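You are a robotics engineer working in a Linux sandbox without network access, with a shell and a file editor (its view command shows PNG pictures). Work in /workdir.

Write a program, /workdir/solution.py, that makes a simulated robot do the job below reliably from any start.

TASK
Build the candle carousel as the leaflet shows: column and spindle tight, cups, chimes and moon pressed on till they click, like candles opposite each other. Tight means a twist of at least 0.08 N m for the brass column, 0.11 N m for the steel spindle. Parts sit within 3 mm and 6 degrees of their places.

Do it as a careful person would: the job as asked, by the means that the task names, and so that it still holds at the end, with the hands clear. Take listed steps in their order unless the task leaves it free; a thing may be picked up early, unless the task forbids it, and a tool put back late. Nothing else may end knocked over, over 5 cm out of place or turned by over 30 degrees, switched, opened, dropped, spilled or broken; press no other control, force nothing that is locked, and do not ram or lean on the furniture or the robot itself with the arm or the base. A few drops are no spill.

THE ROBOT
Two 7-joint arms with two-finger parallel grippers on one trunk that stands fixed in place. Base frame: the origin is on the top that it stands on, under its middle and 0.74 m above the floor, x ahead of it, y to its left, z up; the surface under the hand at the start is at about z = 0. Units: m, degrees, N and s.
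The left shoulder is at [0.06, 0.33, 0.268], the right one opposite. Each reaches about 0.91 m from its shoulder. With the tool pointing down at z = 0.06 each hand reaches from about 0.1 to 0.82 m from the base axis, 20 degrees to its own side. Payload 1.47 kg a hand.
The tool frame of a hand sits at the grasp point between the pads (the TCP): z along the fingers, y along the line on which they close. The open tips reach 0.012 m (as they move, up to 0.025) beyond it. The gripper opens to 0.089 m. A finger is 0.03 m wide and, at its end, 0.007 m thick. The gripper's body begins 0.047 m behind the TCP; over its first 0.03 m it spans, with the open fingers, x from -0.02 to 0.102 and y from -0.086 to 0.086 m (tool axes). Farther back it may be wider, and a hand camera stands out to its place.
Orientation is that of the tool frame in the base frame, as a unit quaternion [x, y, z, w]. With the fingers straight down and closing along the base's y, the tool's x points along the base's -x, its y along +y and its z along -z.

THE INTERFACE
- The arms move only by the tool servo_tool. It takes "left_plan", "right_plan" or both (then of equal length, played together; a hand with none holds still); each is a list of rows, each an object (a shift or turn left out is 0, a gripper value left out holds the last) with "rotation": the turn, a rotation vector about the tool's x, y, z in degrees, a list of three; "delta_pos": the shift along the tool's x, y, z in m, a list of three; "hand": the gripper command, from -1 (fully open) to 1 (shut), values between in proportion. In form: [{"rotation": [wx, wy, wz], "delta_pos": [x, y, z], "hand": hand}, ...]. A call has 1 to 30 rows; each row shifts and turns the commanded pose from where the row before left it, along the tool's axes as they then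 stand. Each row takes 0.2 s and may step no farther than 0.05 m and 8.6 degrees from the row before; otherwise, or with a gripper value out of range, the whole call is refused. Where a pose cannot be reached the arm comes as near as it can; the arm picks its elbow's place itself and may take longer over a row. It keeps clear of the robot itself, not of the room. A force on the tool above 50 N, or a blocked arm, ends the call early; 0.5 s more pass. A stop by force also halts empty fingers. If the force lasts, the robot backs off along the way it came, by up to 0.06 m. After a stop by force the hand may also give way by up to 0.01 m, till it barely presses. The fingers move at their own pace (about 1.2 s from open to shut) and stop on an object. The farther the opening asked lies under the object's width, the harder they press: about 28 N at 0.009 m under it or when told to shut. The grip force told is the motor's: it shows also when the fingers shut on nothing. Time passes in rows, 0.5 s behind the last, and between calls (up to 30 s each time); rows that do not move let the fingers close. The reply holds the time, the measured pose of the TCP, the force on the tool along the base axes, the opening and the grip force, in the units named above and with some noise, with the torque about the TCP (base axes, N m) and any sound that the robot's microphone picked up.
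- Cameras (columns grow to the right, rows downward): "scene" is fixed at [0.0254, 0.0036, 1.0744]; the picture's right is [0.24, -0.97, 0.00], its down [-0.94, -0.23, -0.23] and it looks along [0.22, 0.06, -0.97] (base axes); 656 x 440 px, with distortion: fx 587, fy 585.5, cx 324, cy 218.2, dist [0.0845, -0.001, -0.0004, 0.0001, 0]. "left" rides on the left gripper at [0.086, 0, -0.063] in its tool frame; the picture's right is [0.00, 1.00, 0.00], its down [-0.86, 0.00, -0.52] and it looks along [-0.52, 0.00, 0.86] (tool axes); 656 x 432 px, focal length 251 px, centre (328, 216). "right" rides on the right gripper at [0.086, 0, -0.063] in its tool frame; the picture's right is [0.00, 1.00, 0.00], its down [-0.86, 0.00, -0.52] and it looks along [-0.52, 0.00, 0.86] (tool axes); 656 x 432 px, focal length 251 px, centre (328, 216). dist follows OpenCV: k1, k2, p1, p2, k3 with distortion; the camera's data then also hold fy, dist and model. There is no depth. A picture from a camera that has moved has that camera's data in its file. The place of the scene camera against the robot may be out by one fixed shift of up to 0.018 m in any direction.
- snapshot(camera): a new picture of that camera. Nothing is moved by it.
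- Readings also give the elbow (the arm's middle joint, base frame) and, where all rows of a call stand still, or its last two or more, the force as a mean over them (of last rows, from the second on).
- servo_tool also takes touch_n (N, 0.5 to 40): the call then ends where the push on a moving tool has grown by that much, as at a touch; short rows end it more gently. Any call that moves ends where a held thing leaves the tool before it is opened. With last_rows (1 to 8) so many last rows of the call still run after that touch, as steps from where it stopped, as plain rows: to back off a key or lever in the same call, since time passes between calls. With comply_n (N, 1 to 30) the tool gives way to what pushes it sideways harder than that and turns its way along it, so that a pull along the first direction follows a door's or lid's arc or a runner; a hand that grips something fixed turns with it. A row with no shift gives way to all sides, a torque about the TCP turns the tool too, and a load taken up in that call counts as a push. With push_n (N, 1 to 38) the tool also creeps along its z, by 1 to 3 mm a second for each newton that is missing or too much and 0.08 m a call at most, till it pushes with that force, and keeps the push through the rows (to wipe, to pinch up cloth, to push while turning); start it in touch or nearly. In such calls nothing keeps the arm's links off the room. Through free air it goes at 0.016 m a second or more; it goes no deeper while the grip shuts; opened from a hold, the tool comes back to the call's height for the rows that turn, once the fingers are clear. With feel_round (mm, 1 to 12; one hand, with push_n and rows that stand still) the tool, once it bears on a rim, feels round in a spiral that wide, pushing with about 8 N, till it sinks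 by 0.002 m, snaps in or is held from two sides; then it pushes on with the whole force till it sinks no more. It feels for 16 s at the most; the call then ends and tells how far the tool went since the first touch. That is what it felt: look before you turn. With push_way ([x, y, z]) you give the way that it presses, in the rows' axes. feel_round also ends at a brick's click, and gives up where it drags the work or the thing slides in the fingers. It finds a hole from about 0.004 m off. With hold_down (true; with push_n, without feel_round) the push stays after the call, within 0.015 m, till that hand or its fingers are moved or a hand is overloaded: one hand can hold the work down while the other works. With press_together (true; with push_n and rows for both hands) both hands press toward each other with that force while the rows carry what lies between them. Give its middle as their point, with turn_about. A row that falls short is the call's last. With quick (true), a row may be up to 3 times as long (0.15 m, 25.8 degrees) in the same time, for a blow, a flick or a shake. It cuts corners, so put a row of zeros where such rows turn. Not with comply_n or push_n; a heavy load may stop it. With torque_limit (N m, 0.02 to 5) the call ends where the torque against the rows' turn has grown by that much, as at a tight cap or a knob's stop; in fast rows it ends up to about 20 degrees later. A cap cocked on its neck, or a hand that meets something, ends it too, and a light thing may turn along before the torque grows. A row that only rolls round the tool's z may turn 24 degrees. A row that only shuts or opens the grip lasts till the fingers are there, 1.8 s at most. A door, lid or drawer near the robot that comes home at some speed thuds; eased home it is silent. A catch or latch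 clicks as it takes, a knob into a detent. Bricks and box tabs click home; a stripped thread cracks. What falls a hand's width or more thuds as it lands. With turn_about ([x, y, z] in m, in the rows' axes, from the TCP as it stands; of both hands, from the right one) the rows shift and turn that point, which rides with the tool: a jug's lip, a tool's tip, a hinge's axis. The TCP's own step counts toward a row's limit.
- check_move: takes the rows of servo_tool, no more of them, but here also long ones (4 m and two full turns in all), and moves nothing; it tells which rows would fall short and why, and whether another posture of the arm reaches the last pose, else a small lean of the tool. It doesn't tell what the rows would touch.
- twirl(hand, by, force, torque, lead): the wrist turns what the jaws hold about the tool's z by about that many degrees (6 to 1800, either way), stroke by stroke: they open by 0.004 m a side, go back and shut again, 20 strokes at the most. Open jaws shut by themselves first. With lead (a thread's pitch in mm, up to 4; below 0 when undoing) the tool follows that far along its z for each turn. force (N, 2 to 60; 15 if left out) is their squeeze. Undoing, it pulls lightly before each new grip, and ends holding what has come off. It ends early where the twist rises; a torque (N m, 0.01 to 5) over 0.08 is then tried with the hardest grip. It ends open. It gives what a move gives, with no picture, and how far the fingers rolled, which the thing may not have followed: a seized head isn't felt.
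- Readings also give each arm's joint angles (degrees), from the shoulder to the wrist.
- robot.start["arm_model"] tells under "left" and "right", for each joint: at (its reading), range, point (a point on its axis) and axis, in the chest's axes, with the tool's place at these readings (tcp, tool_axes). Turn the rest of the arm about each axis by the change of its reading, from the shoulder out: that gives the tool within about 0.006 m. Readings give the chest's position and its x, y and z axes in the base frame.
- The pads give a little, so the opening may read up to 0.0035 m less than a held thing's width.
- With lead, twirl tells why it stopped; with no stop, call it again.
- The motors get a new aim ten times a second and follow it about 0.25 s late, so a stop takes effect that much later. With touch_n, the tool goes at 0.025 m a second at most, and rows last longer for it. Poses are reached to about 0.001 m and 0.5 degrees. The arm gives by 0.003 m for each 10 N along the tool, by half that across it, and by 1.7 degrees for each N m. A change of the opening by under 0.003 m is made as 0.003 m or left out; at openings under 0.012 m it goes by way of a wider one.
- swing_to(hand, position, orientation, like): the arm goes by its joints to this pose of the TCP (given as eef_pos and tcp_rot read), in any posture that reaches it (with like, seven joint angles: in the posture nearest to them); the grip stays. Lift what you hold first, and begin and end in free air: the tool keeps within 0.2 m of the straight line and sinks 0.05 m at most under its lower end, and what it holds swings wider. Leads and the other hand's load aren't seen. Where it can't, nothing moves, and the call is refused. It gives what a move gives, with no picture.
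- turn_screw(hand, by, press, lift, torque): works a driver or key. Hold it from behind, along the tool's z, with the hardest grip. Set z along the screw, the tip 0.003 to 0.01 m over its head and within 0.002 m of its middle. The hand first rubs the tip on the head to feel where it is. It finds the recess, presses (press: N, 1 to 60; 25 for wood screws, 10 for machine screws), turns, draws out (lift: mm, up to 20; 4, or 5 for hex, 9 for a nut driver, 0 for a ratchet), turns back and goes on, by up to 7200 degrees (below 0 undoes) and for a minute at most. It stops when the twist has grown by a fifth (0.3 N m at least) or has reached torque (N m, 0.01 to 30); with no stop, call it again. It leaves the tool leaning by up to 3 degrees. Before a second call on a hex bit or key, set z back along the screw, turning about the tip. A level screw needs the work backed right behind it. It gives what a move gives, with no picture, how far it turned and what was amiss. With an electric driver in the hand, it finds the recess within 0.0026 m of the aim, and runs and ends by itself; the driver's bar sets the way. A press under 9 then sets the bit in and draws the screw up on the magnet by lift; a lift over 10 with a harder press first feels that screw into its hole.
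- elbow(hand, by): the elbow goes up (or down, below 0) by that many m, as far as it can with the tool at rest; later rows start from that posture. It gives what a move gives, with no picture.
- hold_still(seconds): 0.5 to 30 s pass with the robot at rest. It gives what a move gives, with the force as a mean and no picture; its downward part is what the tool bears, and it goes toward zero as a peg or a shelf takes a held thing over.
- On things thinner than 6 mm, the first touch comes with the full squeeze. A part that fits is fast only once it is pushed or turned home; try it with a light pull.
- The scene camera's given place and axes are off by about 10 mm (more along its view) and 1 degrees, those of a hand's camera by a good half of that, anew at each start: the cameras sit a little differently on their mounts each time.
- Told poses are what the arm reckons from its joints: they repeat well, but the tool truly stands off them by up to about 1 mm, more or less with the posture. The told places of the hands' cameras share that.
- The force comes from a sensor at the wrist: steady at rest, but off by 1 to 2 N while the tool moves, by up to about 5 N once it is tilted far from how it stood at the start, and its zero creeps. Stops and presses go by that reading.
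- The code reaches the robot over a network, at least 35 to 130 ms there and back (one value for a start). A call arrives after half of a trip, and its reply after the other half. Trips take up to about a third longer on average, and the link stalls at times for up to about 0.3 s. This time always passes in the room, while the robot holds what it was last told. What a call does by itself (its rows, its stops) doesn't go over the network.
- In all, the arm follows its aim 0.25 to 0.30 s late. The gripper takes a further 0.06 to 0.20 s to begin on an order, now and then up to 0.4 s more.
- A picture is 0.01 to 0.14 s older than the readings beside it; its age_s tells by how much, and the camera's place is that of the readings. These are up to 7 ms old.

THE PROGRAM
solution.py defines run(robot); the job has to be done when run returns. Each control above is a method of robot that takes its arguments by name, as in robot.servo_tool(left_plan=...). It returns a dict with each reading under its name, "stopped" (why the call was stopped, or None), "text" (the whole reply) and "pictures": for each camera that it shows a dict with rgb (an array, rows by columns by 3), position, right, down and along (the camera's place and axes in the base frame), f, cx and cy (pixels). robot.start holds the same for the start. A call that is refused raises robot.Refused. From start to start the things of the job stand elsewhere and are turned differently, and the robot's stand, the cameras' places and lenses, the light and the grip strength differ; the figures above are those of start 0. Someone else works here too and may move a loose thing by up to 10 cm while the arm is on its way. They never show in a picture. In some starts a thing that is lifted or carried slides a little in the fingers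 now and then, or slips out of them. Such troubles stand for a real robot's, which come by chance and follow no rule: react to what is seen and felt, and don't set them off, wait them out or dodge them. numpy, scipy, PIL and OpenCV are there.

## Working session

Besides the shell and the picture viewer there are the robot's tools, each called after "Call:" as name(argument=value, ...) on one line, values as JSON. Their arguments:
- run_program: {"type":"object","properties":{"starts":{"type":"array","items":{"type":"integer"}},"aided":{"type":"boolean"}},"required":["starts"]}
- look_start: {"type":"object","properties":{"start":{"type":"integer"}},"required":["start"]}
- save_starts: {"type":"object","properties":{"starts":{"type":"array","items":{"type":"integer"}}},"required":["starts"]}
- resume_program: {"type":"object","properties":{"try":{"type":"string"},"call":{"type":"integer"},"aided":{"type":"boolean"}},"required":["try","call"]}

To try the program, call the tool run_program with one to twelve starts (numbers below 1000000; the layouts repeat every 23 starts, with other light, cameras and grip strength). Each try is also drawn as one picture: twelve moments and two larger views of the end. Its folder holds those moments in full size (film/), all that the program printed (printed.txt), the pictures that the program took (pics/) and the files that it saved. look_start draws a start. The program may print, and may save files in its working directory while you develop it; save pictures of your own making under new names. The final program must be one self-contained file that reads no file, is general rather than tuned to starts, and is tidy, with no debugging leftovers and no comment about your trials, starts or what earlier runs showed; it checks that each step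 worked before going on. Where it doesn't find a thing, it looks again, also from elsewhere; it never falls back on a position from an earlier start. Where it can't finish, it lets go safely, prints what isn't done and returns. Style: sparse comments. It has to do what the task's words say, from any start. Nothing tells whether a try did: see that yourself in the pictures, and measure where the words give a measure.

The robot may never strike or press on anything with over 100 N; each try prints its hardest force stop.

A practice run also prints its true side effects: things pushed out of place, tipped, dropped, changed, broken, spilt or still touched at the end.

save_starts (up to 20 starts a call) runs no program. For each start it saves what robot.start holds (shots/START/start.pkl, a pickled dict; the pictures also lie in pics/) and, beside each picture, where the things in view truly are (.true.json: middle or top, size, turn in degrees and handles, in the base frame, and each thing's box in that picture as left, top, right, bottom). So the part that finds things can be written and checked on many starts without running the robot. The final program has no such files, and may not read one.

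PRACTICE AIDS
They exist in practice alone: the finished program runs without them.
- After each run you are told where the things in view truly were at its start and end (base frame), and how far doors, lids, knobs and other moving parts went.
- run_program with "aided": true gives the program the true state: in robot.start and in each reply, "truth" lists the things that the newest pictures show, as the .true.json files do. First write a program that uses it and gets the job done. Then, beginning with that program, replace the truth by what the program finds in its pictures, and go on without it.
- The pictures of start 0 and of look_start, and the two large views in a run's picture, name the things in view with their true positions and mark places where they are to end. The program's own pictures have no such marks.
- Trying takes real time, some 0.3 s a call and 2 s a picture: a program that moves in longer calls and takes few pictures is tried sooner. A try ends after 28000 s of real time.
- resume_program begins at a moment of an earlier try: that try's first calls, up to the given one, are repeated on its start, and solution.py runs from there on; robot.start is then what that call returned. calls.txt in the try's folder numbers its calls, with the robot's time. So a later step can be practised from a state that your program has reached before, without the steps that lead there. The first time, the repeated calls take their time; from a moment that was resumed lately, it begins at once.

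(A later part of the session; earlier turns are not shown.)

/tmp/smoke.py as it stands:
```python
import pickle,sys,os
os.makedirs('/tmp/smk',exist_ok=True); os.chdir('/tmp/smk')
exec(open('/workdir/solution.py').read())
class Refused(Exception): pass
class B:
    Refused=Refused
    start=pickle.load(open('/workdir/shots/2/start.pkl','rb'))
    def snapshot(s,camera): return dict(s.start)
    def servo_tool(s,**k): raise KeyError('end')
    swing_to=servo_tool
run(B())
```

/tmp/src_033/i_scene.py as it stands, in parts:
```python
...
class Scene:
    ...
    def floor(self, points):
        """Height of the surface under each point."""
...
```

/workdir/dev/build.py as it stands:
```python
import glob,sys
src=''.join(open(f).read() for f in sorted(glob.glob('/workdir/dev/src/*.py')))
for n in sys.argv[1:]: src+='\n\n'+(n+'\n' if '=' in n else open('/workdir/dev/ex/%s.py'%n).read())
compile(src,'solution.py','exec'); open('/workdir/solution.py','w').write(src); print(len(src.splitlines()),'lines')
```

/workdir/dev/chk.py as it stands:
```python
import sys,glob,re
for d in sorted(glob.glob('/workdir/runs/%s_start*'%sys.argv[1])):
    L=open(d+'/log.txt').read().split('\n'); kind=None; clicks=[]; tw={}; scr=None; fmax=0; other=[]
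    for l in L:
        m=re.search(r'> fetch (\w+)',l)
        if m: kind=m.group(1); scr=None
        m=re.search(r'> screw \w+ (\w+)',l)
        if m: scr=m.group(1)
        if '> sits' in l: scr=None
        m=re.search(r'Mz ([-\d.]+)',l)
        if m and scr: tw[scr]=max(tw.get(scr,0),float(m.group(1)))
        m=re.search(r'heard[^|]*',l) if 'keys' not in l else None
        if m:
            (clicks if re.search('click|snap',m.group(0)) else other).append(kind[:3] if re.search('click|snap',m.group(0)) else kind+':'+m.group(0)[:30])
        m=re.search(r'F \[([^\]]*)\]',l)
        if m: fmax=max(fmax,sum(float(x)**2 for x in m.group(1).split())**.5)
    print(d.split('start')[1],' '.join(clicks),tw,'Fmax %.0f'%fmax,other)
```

Call:
run_program(starts=[41,42,43,45,46,47,48,49,50,51,53,55], aided=true)

```text
start 41: the program ran to its end; ended at 1662 s after 1046 calls; force stops 0; side effects: none; picture: runs/033_start41/film.png
truly, at the start (base frame, m): carousel base middle [0.37, 0.069, 0.013], turned 29.0 degrees; purple spell candle middle [0.24, 0.416, 0.054], turned -86.0 degrees; white spell candle middle [0.31, 0.42, 0.054], turned -86.0 degrees; purple spell candle middle [0.379, 0.425, 0.054], turned -86.0 degrees; white spell candle middle [0.449, 0.429, 0.054], turned -86.0 degrees; bell bar middle [0.25, -0.149, 0.028], turned -90.0 degrees; rotor hub middle [0.419, -0.169, 0.035], turned 60.0 degrees; rotor vane middle [0.295, -0.318, 0.014], turned 49.0 degrees; rotor vane middle [0.134, -0.192, 0.01], turned 30.0 degrees; rotor vane middle [0.36, -0.273, 0.02], turned -90.0 degrees; rotor vane middle [0.418, -0.273, 0.02], turned -90.0 degrees; rotor vane middle [0.476, -0.273, 0.02], turned -90.0 degrees; candle cup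 middle [0.244, 0.341, 0.032], turned -86.0 degrees; candle cup middle [0.314, 0.345, 0.032], turned -86.0 degrees; candle cup middle [0.384, 0.35, 0.032], turned -86.0 degrees; candle cup middle [0.454, 0.354, 0.032], turned -86.0 degrees
truly, at the end (base frame, m): carousel base middle [0.37, 0.069, 0.013], turned 29.0 degrees; purple spell candle middle [0.314, 0.084, 0.077], turned 168.0 degrees; white spell candle middle [0.354, 0.013, 0.077], turned -165.0 degrees; purple spell candle middle [0.426, 0.053, 0.077], turned -49.0 degrees; white spell candle middle [0.385, 0.124, 0.077], turned -7.0 degrees; bell bar middle [0.37, 0.069, 0.099], turned -60.0 degrees; rotor hub middle [0.37, 0.069, 0.175], turned 72.0 degrees; rotor vane middle [0.401, 0.112, 0.178], turned 54.0 degrees; rotor vane middle [0.37, 0.015, 0.177], turned -90.0 degrees; rotor vane middle [0.319, 0.052, 0.177], turned -162.0 degrees; rotor vane middle [0.42, 0.052, 0.177], turned -18.0 degrees; rotor vane middle [0.338, 0.112, 0.178], turned 126.0 degrees; candle cup middle [0.385, 0.125, 0.028], turned 24.0 degrees; candle cup middle [0.425, 0.053, 0.028], turned -150.0 degrees; candle cup middle [0.354, 0.013, 0.028], turned 28.0 degrees; candle cup middle [0.314, 0.085, 0.028], turned 141.0 degrees
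The carousel is built.
end: unfitted 0 calls 1030 t 1662 wall 2737 cpu 165

start 42: the program ran to its end; ended at 1688 s after 1085 calls; force stops 0; side effects: none; picture: runs/033_start42/film.png
truly, at the start (base frame, m): carousel base middle [0.303, -0.001, 0.013], turned 117.0 degrees; purple spell candle middle [0.254, 0.372, 0.054], turned -91.0 degrees; white spell candle middle [0.324, 0.37, 0.054], turned -91.0 degrees; purple spell candle middle [0.394, 0.368, 0.054], turned -91.0 degrees; white spell candle middle [0.464, 0.367, 0.054], turned -91.0 degrees; bell bar middle [0.168, -0.223, 0.01], turned 41.0 degrees; rotor hub middle [0.474, -0.203, 0.035], turned 7.0 degrees; rotor vane middle [0.208, -0.362, 0.014], turned -10.0 degrees; rotor vane middle [0.302, -0.323, 0.02], turned -90.0 degrees; rotor vane middle [0.36, -0.323, 0.02], turned -90.0 degrees; rotor vane middle [0.418, -0.323, 0.02], turned -90.0 degrees; rotor vane middle [0.52, -0.374, 0.006], turned 43.0 degrees; candle cup middle [0.252, 0.297, 0.032], turned -91.0 degrees; candle cup middle [0.322, 0.295, 0.032], turned -91.0 degrees; candle cup middle [0.392, 0.293, 0.032], turned -91.0 degrees; candle cup middle [0.462, 0.292, 0.032], turned -91.0 degrees
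truly, at the end (base frame, m): carousel base middle [0.303, -0.001, 0.013], turned 117.0 degrees; purple spell candle middle [0.248, 0.017, 0.077], turned 175.0 degrees; white spell candle middle [0.321, 0.054, 0.077], turned -10.0 degrees; purple spell candle middle [0.358, -0.019, 0.077], turned -178.0 degrees; white spell candle middle [0.285, -0.056, 0.077], turned -171.0 degrees; bell bar middle [0.303, -0.001, 0.099], turned -63.0 degrees; rotor hub middle [0.303, -0.001, 0.175], turned 42.0 degrees; rotor vane middle [0.339, -0.041, 0.176], turned -48.0 degrees; rotor vane middle [0.276, -0.048, 0.177], turned -120.0 degrees; rotor vane middle [0.352, 0.021, 0.178], turned 24.0 degrees; rotor vane middle [0.251, 0.01, 0.178], turned 168.0 degrees; rotor vane middle [0.298, 0.052, 0.178], turned 96.0 degrees; candle cup middle [0.358, -0.019, 0.028], turned -42.0 degrees; candle cup middle [0.248, 0.017, 0.028], turned -171.0 degrees; candle cup middle [0.285, -0.056, 0.028], turned -117.0 degrees; brass column middle [0.303, -0.001, 0.064], turned -112.0 degrees
Trouble: the bar isn't where it was.
Trouble: the chime slipped out of the fingers.
The carousel is built.
end: unfitted 0 calls 1083 t 1688 wall 2798 cpu 166

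start 43: the program ran to its end; ended at 1622 s after 1049 calls; force stops 0; side effects: none; picture: runs/033_start43/film.png
truly, at the start (base frame, m): carousel base middle [0.339, -0.151, 0.013], turned 79.0 degrees; purple spell candle middle [0.254, 0.213, 0.054], turned -91.0 degrees; white spell candle middle [0.324, 0.211, 0.054], turned -91.0 degrees; purple spell candle middle [0.394, 0.21, 0.054], turned -91.0 degrees; white spell candle middle [0.464, 0.208, 0.054], turned -91.0 degrees; bell bar middle [0.179, -0.341, 0.01], turned -114.0 degrees; rotor hub middle [0.4, -0.382, 0.035], turned 86.0 degrees; rotor vane middle [0.287, -0.504, 0.018], turned 59.0 degrees; rotor vane middle [0.358, -0.507, 0.018], turned 64.0 degrees; rotor vane middle [0.418, -0.473, 0.02], turned -90.0 degrees; rotor vane middle [0.476, -0.473, 0.02], turned -90.0 degrees; candle cup middle [0.252, 0.138, 0.032], turned -91.0 degrees; candle cup middle [0.322, 0.136, 0.032], turned -91.0 degrees; candle cup middle [0.392, 0.135, 0.032], turned -91.0 degrees; candle cup middle [0.462, 0.133, 0.032], turned -91.0 degrees; brass column middle [0.425, 0.054, 0.058], turned -91.0 degrees
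truly, at the end (base frame, m): carousel base middle [0.339, -0.15, 0.013], turned 79.0 degrees; purple spell candle middle [0.306, -0.103, 0.077], turned 156.0 degrees; white spell candle middle [0.29, -0.183, 0.077], turned 177.0 degrees; purple spell candle middle [0.372, -0.198, 0.077], turned -125.0 degrees; white spell candle middle [0.387, -0.118, 0.077], turned 13.0 degrees; bell bar middle [0.339, -0.15, 0.099], turned -101.0 degrees; rotor hub middle [0.339, -0.151, 0.175], turned 90.0 degrees; rotor vane middle [0.356, -0.201, 0.177], turned -72.0 degrees; rotor vane middle [0.355, -0.1, 0.177], turned 73.0 degrees; rotor vane middle [0.296, -0.182, 0.179], turned -144.0 degrees; rotor vane middle [0.296, -0.119, 0.179], turned 145.0 degrees; rotor vane middle [0.392, -0.15, 0.175], turned 0.0 degrees; candle cup middle [0.371, -0.198, 0.028], turned -26.0 degrees; candle cup middle [0.291, -0.183, 0.028], turned 175.0 degrees; candle cup middle [0.306, -0.102, 0.028], turned 167.0 degrees; candle cup middle [0.387, -0.118, 0.028], turned -126.0 degrees
Trouble: the bar has to be laid down anew.
The carousel is built.
end: unfitted 0 calls 1047 t 1622 wall 2496 cpu 131

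start 45: the program ran to its end; ended at 1579 s after 1010 calls; force stops 0; side effects: none; picture: runs/033_start45/film.png
truly, at the start (base frame, m): carousel base middle [0.329, 0.044, 0.013], turned 178.0 degrees; purple spell candle middle [0.255, 0.366, 0.054], turned -90.0 degrees; white spell candle middle [0.325, 0.366, 0.054], turned -90.0 degrees; purple spell candle middle [0.395, 0.366, 0.054], turned -90.0 degrees; white spell candle middle [0.465, 0.366, 0.054], turned -90.0 degrees; bell bar middle [0.194, -0.137, 0.021], turned 132.0 degrees; rotor hub middle [0.452, -0.146, 0.035], turned 123.0 degrees; rotor vane middle [0.221, -0.297, 0.014], turned -50.0 degrees; rotor vane middle [0.302, -0.323, 0.02], turned -90.0 degrees; rotor vane middle [0.36, -0.323, 0.02], turned -90.0 degrees; rotor vane middle [0.418, -0.323, 0.02], turned -90.0 degrees; rotor vane middle [0.476, -0.323, 0.02], turned -90.0 degrees; candle cup middle [0.255, 0.291, 0.032], turned -90.0 degrees; candle cup middle [0.325, 0.291, 0.032], turned -90.0 degrees; candle cup middle [0.395, 0.291, 0.032], turned -90.0 degrees; candle cup middle [0.465, 0.291, 0.032], turned -90.0 degrees
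truly, at the end (base frame, m): carousel base middle [0.329, 0.044, 0.013], turned 178.0 degrees; purple spell candle middle [0.286, 0.004, 0.077], turned -163.0 degrees; white spell candle middle [0.369, 0.001, 0.077], turned -166.0 degrees; purple spell candle middle [0.371, 0.084, 0.077], turned -12.0 degrees; white spell candle middle [0.289, 0.086, 0.077], turned -126.0 degrees; bell bar middle [0.329, 0.044, 0.099], turned 177.0 degrees; rotor hub middle [0.329, 0.043, 0.175], turned 135.0 degrees; rotor vane middle [0.367, 0.081, 0.179], turned 45.0 degrees; rotor vane middle [0.305, 0.091, 0.18], turned 116.0 degrees; rotor vane middle [0.376, 0.019, 0.176], turned -27.0 degrees; rotor vane middle [0.276, 0.035, 0.178], turned -172.0 degrees; rotor vane middle [0.32, -0.009, 0.175], turned -100.0 degrees; candle cup middle [0.371, 0.084, 0.028], turned 78.0 degrees; candle cup middle [0.286, 0.004, 0.028], turned 158.0 degrees; candle cup middle [0.368, 0.002, 0.028], turned 149.0 degrees; candle cup middle [0.289, 0.086, 0.028], turned -138.0 degrees
Trouble: the right hand fell short of its aim.
The carousel is built.
end: unfitted 0 calls 997 t 1579 wall 2462 cpu 143

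start 46: the program ran to its end; ended at 1634 s after 1020 calls; force stops 0; side effects: none; picture: runs/033_start46/film.png
truly, at the start (base frame, m): carousel base middle [0.259, 0.071, 0.013], turned -34.0 degrees; white spell candle middle [0.275, 0.416, 0.054], turned -90.0 degrees; purple spell candle middle [0.345, 0.416, 0.054], turned -90.0 degrees; white spell candle middle [0.415, 0.416, 0.054], turned -90.0 degrees; bell bar middle [0.172, -0.118, 0.028], turned 103.0 degrees; rotor hub middle [0.359, -0.094, 0.035], turned -27.0 degrees; rotor vane middle [0.071, -0.189, 0.01], turned -135.0 degrees; rotor vane middle [0.252, -0.273, 0.02], turned -90.0 degrees; rotor vane middle [0.31, -0.273, 0.02], turned -90.0 degrees; rotor vane middle [0.368, -0.273, 0.02], turned -90.0 degrees; rotor vane middle [0.468, -0.305, 0.01], turned -113.0 degrees; candle cup middle [0.275, 0.341, 0.032], turned -90.0 degrees; candle cup middle [0.345, 0.341, 0.032], turned -90.0 degrees; candle cup middle [0.415, 0.341, 0.032], turned -90.0 degrees; brass column middle [0.38, 0.261, 0.058], turned -90.0 degrees; steel spindle middle [0.27, 0.261, 0.044], turned -90.0 degrees
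truly, at the end (base frame, m): carousel base middle [0.259, 0.071, 0.013], turned -34.0 degrees; purple spell candle middle [0.27, 0.014, 0.077], turned 178.0 degrees; white spell candle middle [0.316, 0.082, 0.077], turned -157.0 degrees; purple spell candle middle [0.248, 0.128, 0.077], turned -149.0 degrees; white spell candle middle [0.202, 0.06, 0.077], turned 165.0 degrees; bell bar middle [0.259, 0.071, 0.099], turned 56.0 degrees; rotor hub middle [0.259, 0.071, 0.175], turned -17.0 degrees; rotor vane middle [0.302, 0.103, 0.175], turned 37.0 degrees; rotor vane middle [0.206, 0.07, 0.18], turned -179.0 degrees; rotor vane middle [0.303, 0.041, 0.176], turned -35.0 degrees; rotor vane middle [0.244, 0.02, 0.178], turned -107.0 degrees; rotor vane middle [0.242, 0.122, 0.178], turned 109.0 degrees; candle cup middle [0.316, 0.082, 0.028], turned -153.0 degrees; candle cup middle [0.27, 0.014, 0.028], turned 169.0 degrees; candle cup middle [0.202, 0.06, 0.028], turned 147.0 degrees; candle cup middle [0.248, 0.128, 0.028], turned -174.0 degrees
Trouble: the vane has to be laid down anew.
The carousel is built.
end: unfitted 0 calls 1013 t 1634 wall 2678 cpu 160

start 47: the program ran to its end; ended at 3764 s after 1929 calls; force stops 0; side effects: cc vane3 on the floor; picture: runs/033_start47/film.png
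truly, at the start (base frame, m): carousel base middle [0.294, 0.037, 0.013], turned 124.0 degrees; purple spell candle middle [0.249, 0.358, 0.054], turned -88.0 degrees; white spell candle middle [0.319, 0.36, 0.054], turned -88.0 degrees; purple spell candle middle [0.388, 0.363, 0.054], turned -88.0 degrees; white spell candle middle [0.458, 0.365, 0.054], turned -88.0 degrees; bell bar middle [0.16, -0.207, 0.01], turned -54.0 degrees; rotor hub middle [0.425, -0.169, 0.035], turned -96.0 degrees; rotor vane middle [0.196, -0.358, 0.014], turned -48.0 degrees; rotor vane middle [0.302, -0.323, 0.02], turned -90.0 degrees; rotor vane middle [0.36, -0.323, 0.02], turned -90.0 degrees; rotor vane middle [0.465, -0.387, 0.01], turned 167.0 degrees; rotor vane middle [0.477, -0.229, 0.018], turned 180.0 degrees; candle cup middle [0.251, 0.283, 0.032], turned -88.0 degrees; candle cup middle [0.321, 0.285, 0.032], turned -88.0 degrees; candle cup middle [0.391, 0.288, 0.032], turned -88.0 degrees; candle cup middle [0.461, 0.29, 0.032], turned -88.0 degrees
truly, at the end (base frame, m): carousel base middle [0.294, 0.037, 0.013], turned 124.0 degrees; purple spell candle middle [0.351, 0.026, 0.077], turned -22.0 degrees; white spell candle middle [0.283, -0.019, 0.077], turned -147.0 degrees; purple spell candle middle [0.237, 0.049, 0.077], turned 168.0 degrees; white spell candle middle [0.305, 0.095, 0.077], turned 172.0 degrees; bell bar middle [0.294, 0.038, 0.099], turned -56.0 degrees; rotor hub middle [0.294, 0.037, 0.175], turned -67.0 degrees; rotor vane middle [0.346, 0.025, 0.178], turned -13.0 degrees; rotor vane middle [0.298, -0.016, 0.175], turned -85.0 degrees; rotor vane middle [0.244, 0.017, 0.175], turned -158.0 degrees; rotor vane middle [0.259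, 0.077, 0.178], turned 130.0 degrees; candle cup middle [0.306, 0.094, 0.028], turned 26.0 degrees; candle cup middle [0.282, -0.019, 0.028], turned 175.0 degrees; candle cup middle [0.237, 0.049, 0.028], turned 179.0 degrees; candle cup middle [0.351, 0.026, 0.028], turned 5.0 degrees; brass column middle [0.294, 0.037, 0.064], turned -116.0 degrees
Trouble: the vane has to be laid down anew.
Trouble: the vane slipped out of the fingers.
Trouble: no vane was found.
Trouble: no vane was found.
Trouble: no vane was found.
Trouble: no vane was found.
Trouble: no vane was found.
Trouble: no vane was found.
ERR TimeoutError('cap') [('_tr', 2541), ('travel', 1099), ('<genexpr>', 1099), ('glide', 1077), ('swing', 1062), ('call', 1832)]
end: unfitted 2 calls 1900 t 3764 wall 5401 cpu 881

start 48: the program ran to its end; ended at 1675 s after 1096 calls; force stops 0; side effects: none; picture: runs/033_start48/film.png
truly, at the start (base frame, m): carousel base middle [0.335, -0.08, 0.013], turned 13.0 degrees; white spell candle middle [0.314, 0.285, 0.054], turned -87.0 degrees; purple spell candle middle [0.384, 0.288, 0.054], turned -87.0 degrees; white spell candle middle [0.454, 0.292, 0.054], turned -87.0 degrees; bell bar middle [0.197, -0.24, 0.01], turned 64.0 degrees; rotor hub middle [0.402, -0.253, 0.035], turned 66.0 degrees; rotor vane middle [0.102, -0.488, 0.01], turned -114.0 degrees; rotor vane middle [0.302, -0.423, 0.02], turned -90.0 degrees; rotor vane middle [0.36, -0.423, 0.02], turned -90.0 degrees; rotor vane middle [0.418, -0.423, 0.02], turned -90.0 degrees; rotor vane middle [0.476, -0.423, 0.02], turned -90.0 degrees; candle cup middle [0.248, 0.207, 0.032], turned -87.0 degrees; candle cup middle [0.318, 0.21, 0.032], turned -87.0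 degrees; candle cup middle [0.388, 0.214, 0.032], turned -87.0 degrees; candle cup middle [0.458, 0.217, 0.032], turned -87.0 degrees; brass column middle [0.427, 0.135, 0.058], turned -87.0 degrees
truly, at the end (base frame, m): carousel base middle [0.335, -0.08, 0.013], turned 13.0 degrees; purple spell candle middle [0.305, -0.13, 0.077], turned -142.0 degrees; white spell candle middle [0.384, -0.111, 0.077], turned -152.0 degrees; purple spell candle middle [0.365, -0.032, 0.077], turned 174.0 degrees; white spell candle middle [0.286, -0.05, 0.077], turned -96.0 degrees; bell bar middle [0.335, -0.08, 0.099], turned 13.0 degrees; rotor hub middle [0.335, -0.081, 0.175], turned 74.0 degrees; rotor vane middle [0.365, -0.037, 0.178], turned 56.0 degrees; rotor vane middle [0.337, -0.134, 0.176], turned -88.0 degrees; rotor vane middle [0.303, -0.039, 0.18], turned 128.0 degrees; rotor vane middle [0.387, -0.095, 0.175], turned -16.0 degrees; rotor vane middle [0.285, -0.099, 0.179], turned -160.0 degrees; candle cup middle [0.304, -0.13, 0.028], turned -78.0 degrees; candle cup middle [0.365, -0.031, 0.028], turned -11.0 degrees; candle cup middle [0.286, -0.05, 0.028], turned -113.0 degrees; candle cup middle [0.384, -0.111, 0.028], turned -75.0 degrees
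Trouble: the right hand fell short of its aim.
Trouble: the right hand fell short of its aim.
Trouble: the chime slipped out of the fingers.
The carousel is built.
end: unfitted 0 calls 1086 t 1675 wall 2633 cpu 137

start 49: the program ran to its end; ended at 1564 s after 1041 calls; force stops 0; side effects: none; picture: runs/033_start49/film.png
truly, at the start (base frame, m): carousel base middle [0.333, 0.035, 0.013], turned 100.0 degrees; purple spell candle middle [0.255, 0.366, 0.054], turned -90.0 degrees; white spell candle middle [0.325, 0.366, 0.054], turned -90.0 degrees; purple spell candle middle [0.395, 0.366, 0.054], turned -90.0 degrees; white spell candle middle [0.465, 0.366, 0.054], turned -90.0 degrees; bell bar middle [0.172, -0.204, 0.019], turned 149.0 degrees; rotor hub middle [0.416, -0.167, 0.035], turned 170.0 degrees; rotor vane middle [0.171, -0.332, 0.01], turned -139.0 degrees; rotor vane middle [0.3, -0.31, 0.02], turned -90.0 degrees; rotor vane middle [0.358, -0.309, 0.02], turned -90.0 degrees; rotor vane middle [0.416, -0.308, 0.02], turned -89.0 degrees; rotor vane middle [0.498, -0.32, 0.014], turned 127.0 degrees; candle cup middle [0.255, 0.291, 0.032], turned -90.0 degrees; candle cup middle [0.325, 0.291, 0.032], turned -90.0 degrees; candle cup middle [0.395, 0.291, 0.032], turned -90.0 degrees; candle cup middle [0.465, 0.291, 0.032], turned -90.0 degrees
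truly, at the end (base frame, m): carousel base middle [0.333, 0.035, 0.013], turned 100.0 degrees; purple spell candle middle [0.3, -0.012, 0.077], turned 172.0 degrees; white spell candle middle [0.38, 0.002, 0.077], turned -148.0 degrees; purple spell candle middle [0.367, 0.083, 0.077], turned -139.0 degrees; white spell candle middle [0.286, 0.069, 0.077], turned -61.0 degrees; bell bar middle [0.333, 0.036, 0.099], turned -170.0 degrees; rotor hub middle [0.333, 0.035, 0.175], turned -170.0 degrees; rotor vane middle [0.281, 0.043, 0.18], turned 172.0 degrees; rotor vane middle [0.38, 0.06, 0.175], turned 28.0 degrees; rotor vane middle [0.31, -0.013, 0.179], turned -116.0 degrees; rotor vane middle [0.372, -0.001, 0.176], turned -44.0 degrees; rotor vane middle [0.324, 0.088, 0.178], turned 100.0 degrees; candle cup middle [0.366, 0.083, 0.028], turned 135.0 degrees; candle cup middle [0.299, -0.012, 0.028], turned -156.0 degrees; candle cup middle [0.38, 0.002, 0.028], turned 157.0 degrees; candle cup middle [0.286, 0.069, 0.028], turned -11.0 degrees
Trouble: the vane has to be laid down anew.
The carousel is built.
end: unfitted 0 calls 1030 t 1564 wall 2798 cpu 193

start 50: the program ran to its end; ended at 1701 s after 1088 calls; force stops 0; side effects: none; picture: runs/033_start50/film.png
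truly, at the start (base frame, m): carousel base middle [0.295, 0.047, 0.013], turned 4.0 degrees; purple spell candle middle [0.205, 0.416, 0.054], turned -90.0 degrees; white spell candle middle [0.275, 0.416, 0.054], turned -90.0 degrees; purple spell candle middle [0.345, 0.416, 0.054], turned -90.0 degrees; white spell candle middle [0.415, 0.416, 0.054], turned -90.0 degrees; bell bar middle [0.135, -0.083, 0.02], turned -42.0 degrees; rotor hub middle [0.355, -0.134, 0.035], turned -90.0 degrees; rotor vane middle [0.018, -0.204, 0.01], turned 161.0 degrees; rotor vane middle [0.252, -0.273, 0.02], turned -90.0 degrees; rotor vane middle [0.31, -0.273, 0.02], turned -90.0 degrees; rotor vane middle [0.368, -0.273, 0.02], turned -90.0 degrees; rotor vane middle [0.455, -0.267, 0.014], turned -144.0 degrees; candle cup middle [0.205, 0.341, 0.032], turned -90.0 degrees; candle cup middle [0.275, 0.341, 0.032], turned -90.0 degrees; candle cup middle [0.345, 0.341, 0.032], turned -90.0 degrees; candle cup middle [0.415, 0.341, 0.032], turned -90.0 degrees
truly, at the end (base frame, m): carousel base middle [0.295, 0.047, 0.013], turned 4.0 degrees; purple spell candle middle [0.334, 0.09, 0.077], turned 32.0 degrees; white spell candle middle [0.251, 0.086, 0.077], turned -121.0 degrees; purple spell candle middle [0.257, 0.003, 0.077], turned 173.0 degrees; white spell candle middle [0.338, 0.008, 0.077], turned 30.0 degrees; bell bar middle [0.295, 0.047, 0.099], turned -176.0 degrees; rotor hub middle [0.295, 0.047, 0.175], turned -70.0 degrees; rotor vane middle [0.324, 0.092, 0.176], turned 56.0 degrees; rotor vane middle [0.245, 0.028, 0.179], turned -160.0 degrees; rotor vane middle [0.346, 0.033, 0.177], turned -16.0 degrees; rotor vane middle [0.262, 0.089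, 0.178], turned 129.0 degrees; rotor vane middle [0.297, -0.006, 0.178], turned -88.0 degrees; candle cup middle [0.256, 0.004, 0.028], turned 163.0 degrees; candle cup middle [0.333, 0.09, 0.028], turned 162.0 degrees; candle cup middle [0.251, 0.085, 0.028], turned 65.0 degrees; candle cup middle [0.338, 0.009, 0.028], turned 154.0 degrees
The carousel is built.
end: unfitted 0 calls 1077 t 1701 wall 2894 cpu 212

start 51: the program ran to its end; ended at 1867 s after 1190 calls; force stops 0; side effects: none; picture: runs/033_start51/film.png
truly, at the start (base frame, m): carousel base middle [0.351, -0.058, 0.013], turned -169.0 degrees; purple spell candle middle [0.255, 0.266, 0.054], turned -90.0 degrees; white spell candle middle [0.325, 0.266, 0.054], turned -90.0 degrees; purple spell candle middle [0.395, 0.266, 0.054], turned -90.0 degrees; white spell candle middle [0.465, 0.266, 0.054], turned -90.0 degrees; bell bar middle [0.196, -0.278, 0.009], turned 86.0 degrees; rotor hub middle [0.411, -0.341, 0.035], turned 169.0 degrees; rotor vane middle [0.302, -0.423, 0.02], turned -90.0 degrees; rotor vane middle [0.36, -0.423, 0.02], turned -90.0 degrees; rotor vane middle [0.418, -0.423, 0.02], turned -90.0 degrees; rotor vane middle [0.437, -0.241, 0.014], turned -159.0 degrees; candle cup middle [0.255, 0.191, 0.032], turned -90.0 degrees; candle cup middle [0.325, 0.191, 0.032], turned -90.0 degrees; candle cup middle [0.395, 0.191, 0.032], turned -90.0 degrees; candle cup middle [0.465, 0.191, 0.032], turned -90.0 degrees; brass column middle [0.43, 0.111, 0.058], turned -90.0 degrees
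truly, at the end (base frame, m): carousel base middle [0.351, -0.058, 0.013], turned -169.0 degrees; purple spell candle middle [0.303, -0.026, 0.077], turned 173.0 degrees; white spell candle middle [0.383, -0.01, 0.077], turned -6.0 degrees; purple spell candle middle [0.399, -0.09, 0.077], turned 149.0 degrees; white spell candle middle [0.318, -0.106, 0.077], turned -158.0 degrees; bell bar middle [0.351, -0.058, 0.099], turned -79.0 degrees; rotor hub middle [0.351, -0.058, 0.175], turned -174.0 degrees; rotor vane middle [0.345, -0.004, 0.177], turned 96.0 degrees; rotor vane middle [0.324, -0.104, 0.178], turned -120.0 degrees; rotor vane middle [0.399, -0.036, 0.177], turned 24.0 degrees; rotor vane middle [0.386, -0.097, 0.178], turned -48.0 degrees; rotor vane middle [0.298, -0.047, 0.177], turned 168.0 degrees; candle cup middle [0.302, -0.026, 0.028], turned -170.0 degrees; candle cup middle [0.399, -0.09, 0.028], turned -10.0 degrees; candle cup middle [0.319, -0.106, 0.028], turned -132.0 degrees; brass column middle [0.351, -0.058, 0.064], turned -100.0 degrees
Trouble: the bar slipped out of the fingers.
Trouble: the bar isn't in the hand as it was.
Trouble: the left hand was stopped: stopped (left hand): the arm was blocked (forearm on something outside); the commanded pose is now the measured one.
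Trouble: the left hand was stopped: stopped (left hand): the arm was blocked (forearm on something outside); the commanded pose is now the measured one.
The carousel is built.
end: unfitted 0 calls 1185 t 1867 wall 2892 cpu 134

start 53: the program ran to its end; ended at 1648 s after 1047 calls; force stops 0; side effects: none; picture: runs/033_start53/film.png
truly, at the start (base frame, m): carousel base middle [0.287, 0.082, 0.013], turned -94.0 degrees; purple spell candle middle [0.205, 0.416, 0.054], turned -90.0 degrees; white spell candle middle [0.275, 0.416, 0.054], turned -90.0 degrees; purple spell candle middle [0.345, 0.416, 0.054], turned -90.0 degrees; white spell candle middle [0.415, 0.416, 0.054], turned -90.0 degrees; bell bar middle [0.179, -0.079, 0.024], turned -54.0 degrees; rotor hub middle [0.363, -0.153, 0.035], turned 157.0 degrees; rotor vane middle [0.064, -0.195, 0.01], turned 70.0 degrees; rotor vane middle [0.176, -0.184, 0.014], turned -2.0 degrees; rotor vane middle [0.31, -0.273, 0.02], turned -90.0 degrees; rotor vane middle [0.368, -0.273, 0.02], turned -90.0 degrees; rotor vane middle [0.426, -0.273, 0.02], turned -90.0 degrees; candle cup middle [0.205, 0.341, 0.032], turned -90.0 degrees; candle cup middle [0.275, 0.341, 0.032], turned -90.0 degrees; candle cup middle [0.345, 0.341, 0.032], turned -90.0 degrees; candle cup middle [0.415, 0.341, 0.032], turned -90.0 degrees
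truly, at the end (base frame, m): carousel base middle [0.287, 0.082, 0.013], turned -94.0 degrees; purple spell candle middle [0.249, 0.126, 0.077], turned 45.0 degrees; white spell candle middle [0.243, 0.044, 0.077], turned -163.0 degrees; purple spell candle middle [0.325, 0.038, 0.077], turned 72.0 degrees; white spell candle middle [0.331, 0.12, 0.077], turned -13.0 degrees; bell bar middle [0.287, 0.083, 0.099], turned -94.0 degrees; rotor hub middle [0.287, 0.083, 0.175], turned 156.0 degrees; rotor vane middle [0.241, 0.056, 0.179], turned -150.0 degrees; rotor vane middle [0.34, 0.077, 0.177], turned -6.0 degrees; rotor vane middle [0.309, 0.131, 0.175], turned 66.0 degrees; rotor vane middle [0.298, 0.031, 0.179], turned -78.0 degrees; rotor vane middle [0.248, 0.119, 0.177], turned 138.0 degrees; candle cup middle [0.331, 0.12, 0.028], turned -128.0 degrees; candle cup middle [0.325, 0.038, 0.028], turned -156.0 degrees; candle cup middle [0.243, 0.045, 0.028], turned 11.0 degrees; candle cup middle [0.249, 0.126, 0.028], turned 176.0 degrees
The carousel is built.
end: unfitted 0 calls 1041 t 1648 wall 2793 cpu 168

start 55: the program ran to its end; ended at 1505 s after 989 calls; force stops 0; side effects: none; picture: runs/033_start55/film.png
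truly, at the start (base frame, m): carousel base middle [0.319, 0.023, 0.013], turned -144.0 degrees; purple spell candle middle [0.255, 0.366, 0.054], turned -90.0 degrees; white spell candle middle [0.325, 0.366, 0.054], turned -90.0 degrees; purple spell candle middle [0.395, 0.366, 0.054], turned -90.0 degrees; white spell candle middle [0.465, 0.366, 0.054], turned -90.0 degrees; bell bar middle [0.175, -0.2, 0.01], turned 133.0 degrees; rotor hub middle [0.421, -0.198, 0.035], turned -104.0 degrees; rotor vane middle [0.244, -0.323, 0.02], turned -90.0 degrees; rotor vane middle [0.302, -0.323, 0.02], turned -90.0 degrees; rotor vane middle [0.36, -0.323, 0.02], turned -90.0 degrees; rotor vane middle [0.418, -0.323, 0.02], turned -90.0 degrees; rotor vane middle [0.495, -0.374, 0.014], turned 84.0 degrees; candle cup middle [0.255, 0.291, 0.032], turned -90.0 degrees; candle cup middle [0.325, 0.291, 0.032], turned -90.0 degrees; candle cup middle [0.395, 0.291, 0.032], turned -90.0 degrees; candle cup middle [0.465, 0.291, 0.032], turned -90.0 degrees
truly, at the end (base frame, m): carousel base middle [0.319, 0.023, 0.013], turned -144.0 degrees; purple spell candle middle [0.262, 0.032, 0.077], turned 159.0 degrees; white spell candle middle [0.328, 0.08, 0.077], turned -149.0 degrees; purple spell candle middle [0.376, 0.014, 0.077], turned 176.0 degrees; white spell candle middle [0.309, -0.034, 0.077], turned -170.0 degrees; bell bar middle [0.319, 0.024, 0.099], turned -53.0 degrees; rotor hub middle [0.319, 0.023, 0.175], turned -96.0 degrees; rotor vane middle [0.359, -0.013, 0.176], turned -42.0 degrees; rotor vane middle [0.365, 0.05, 0.176], turned 30.0 degrees; rotor vane middle [0.308, 0.075, 0.179], turned 102.0 degrees; rotor vane middle [0.297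, -0.025, 0.177], turned -114.0 degrees; rotor vane middle [0.266, 0.029, 0.179], turned 174.0 degrees; candle cup middle [0.309, -0.034, 0.028], turned -109.0 degrees; candle cup middle [0.376, 0.014, 0.028], turned 0.0 degrees; candle cup middle [0.328, 0.081, 0.028], turned 0.0 degrees; candle cup middle [0.261, 0.033, 0.028], turned -178.0 degrees
The carousel is built.
end: unfitted 0 calls 987 t 1505 wall 2454 cpu 129
```

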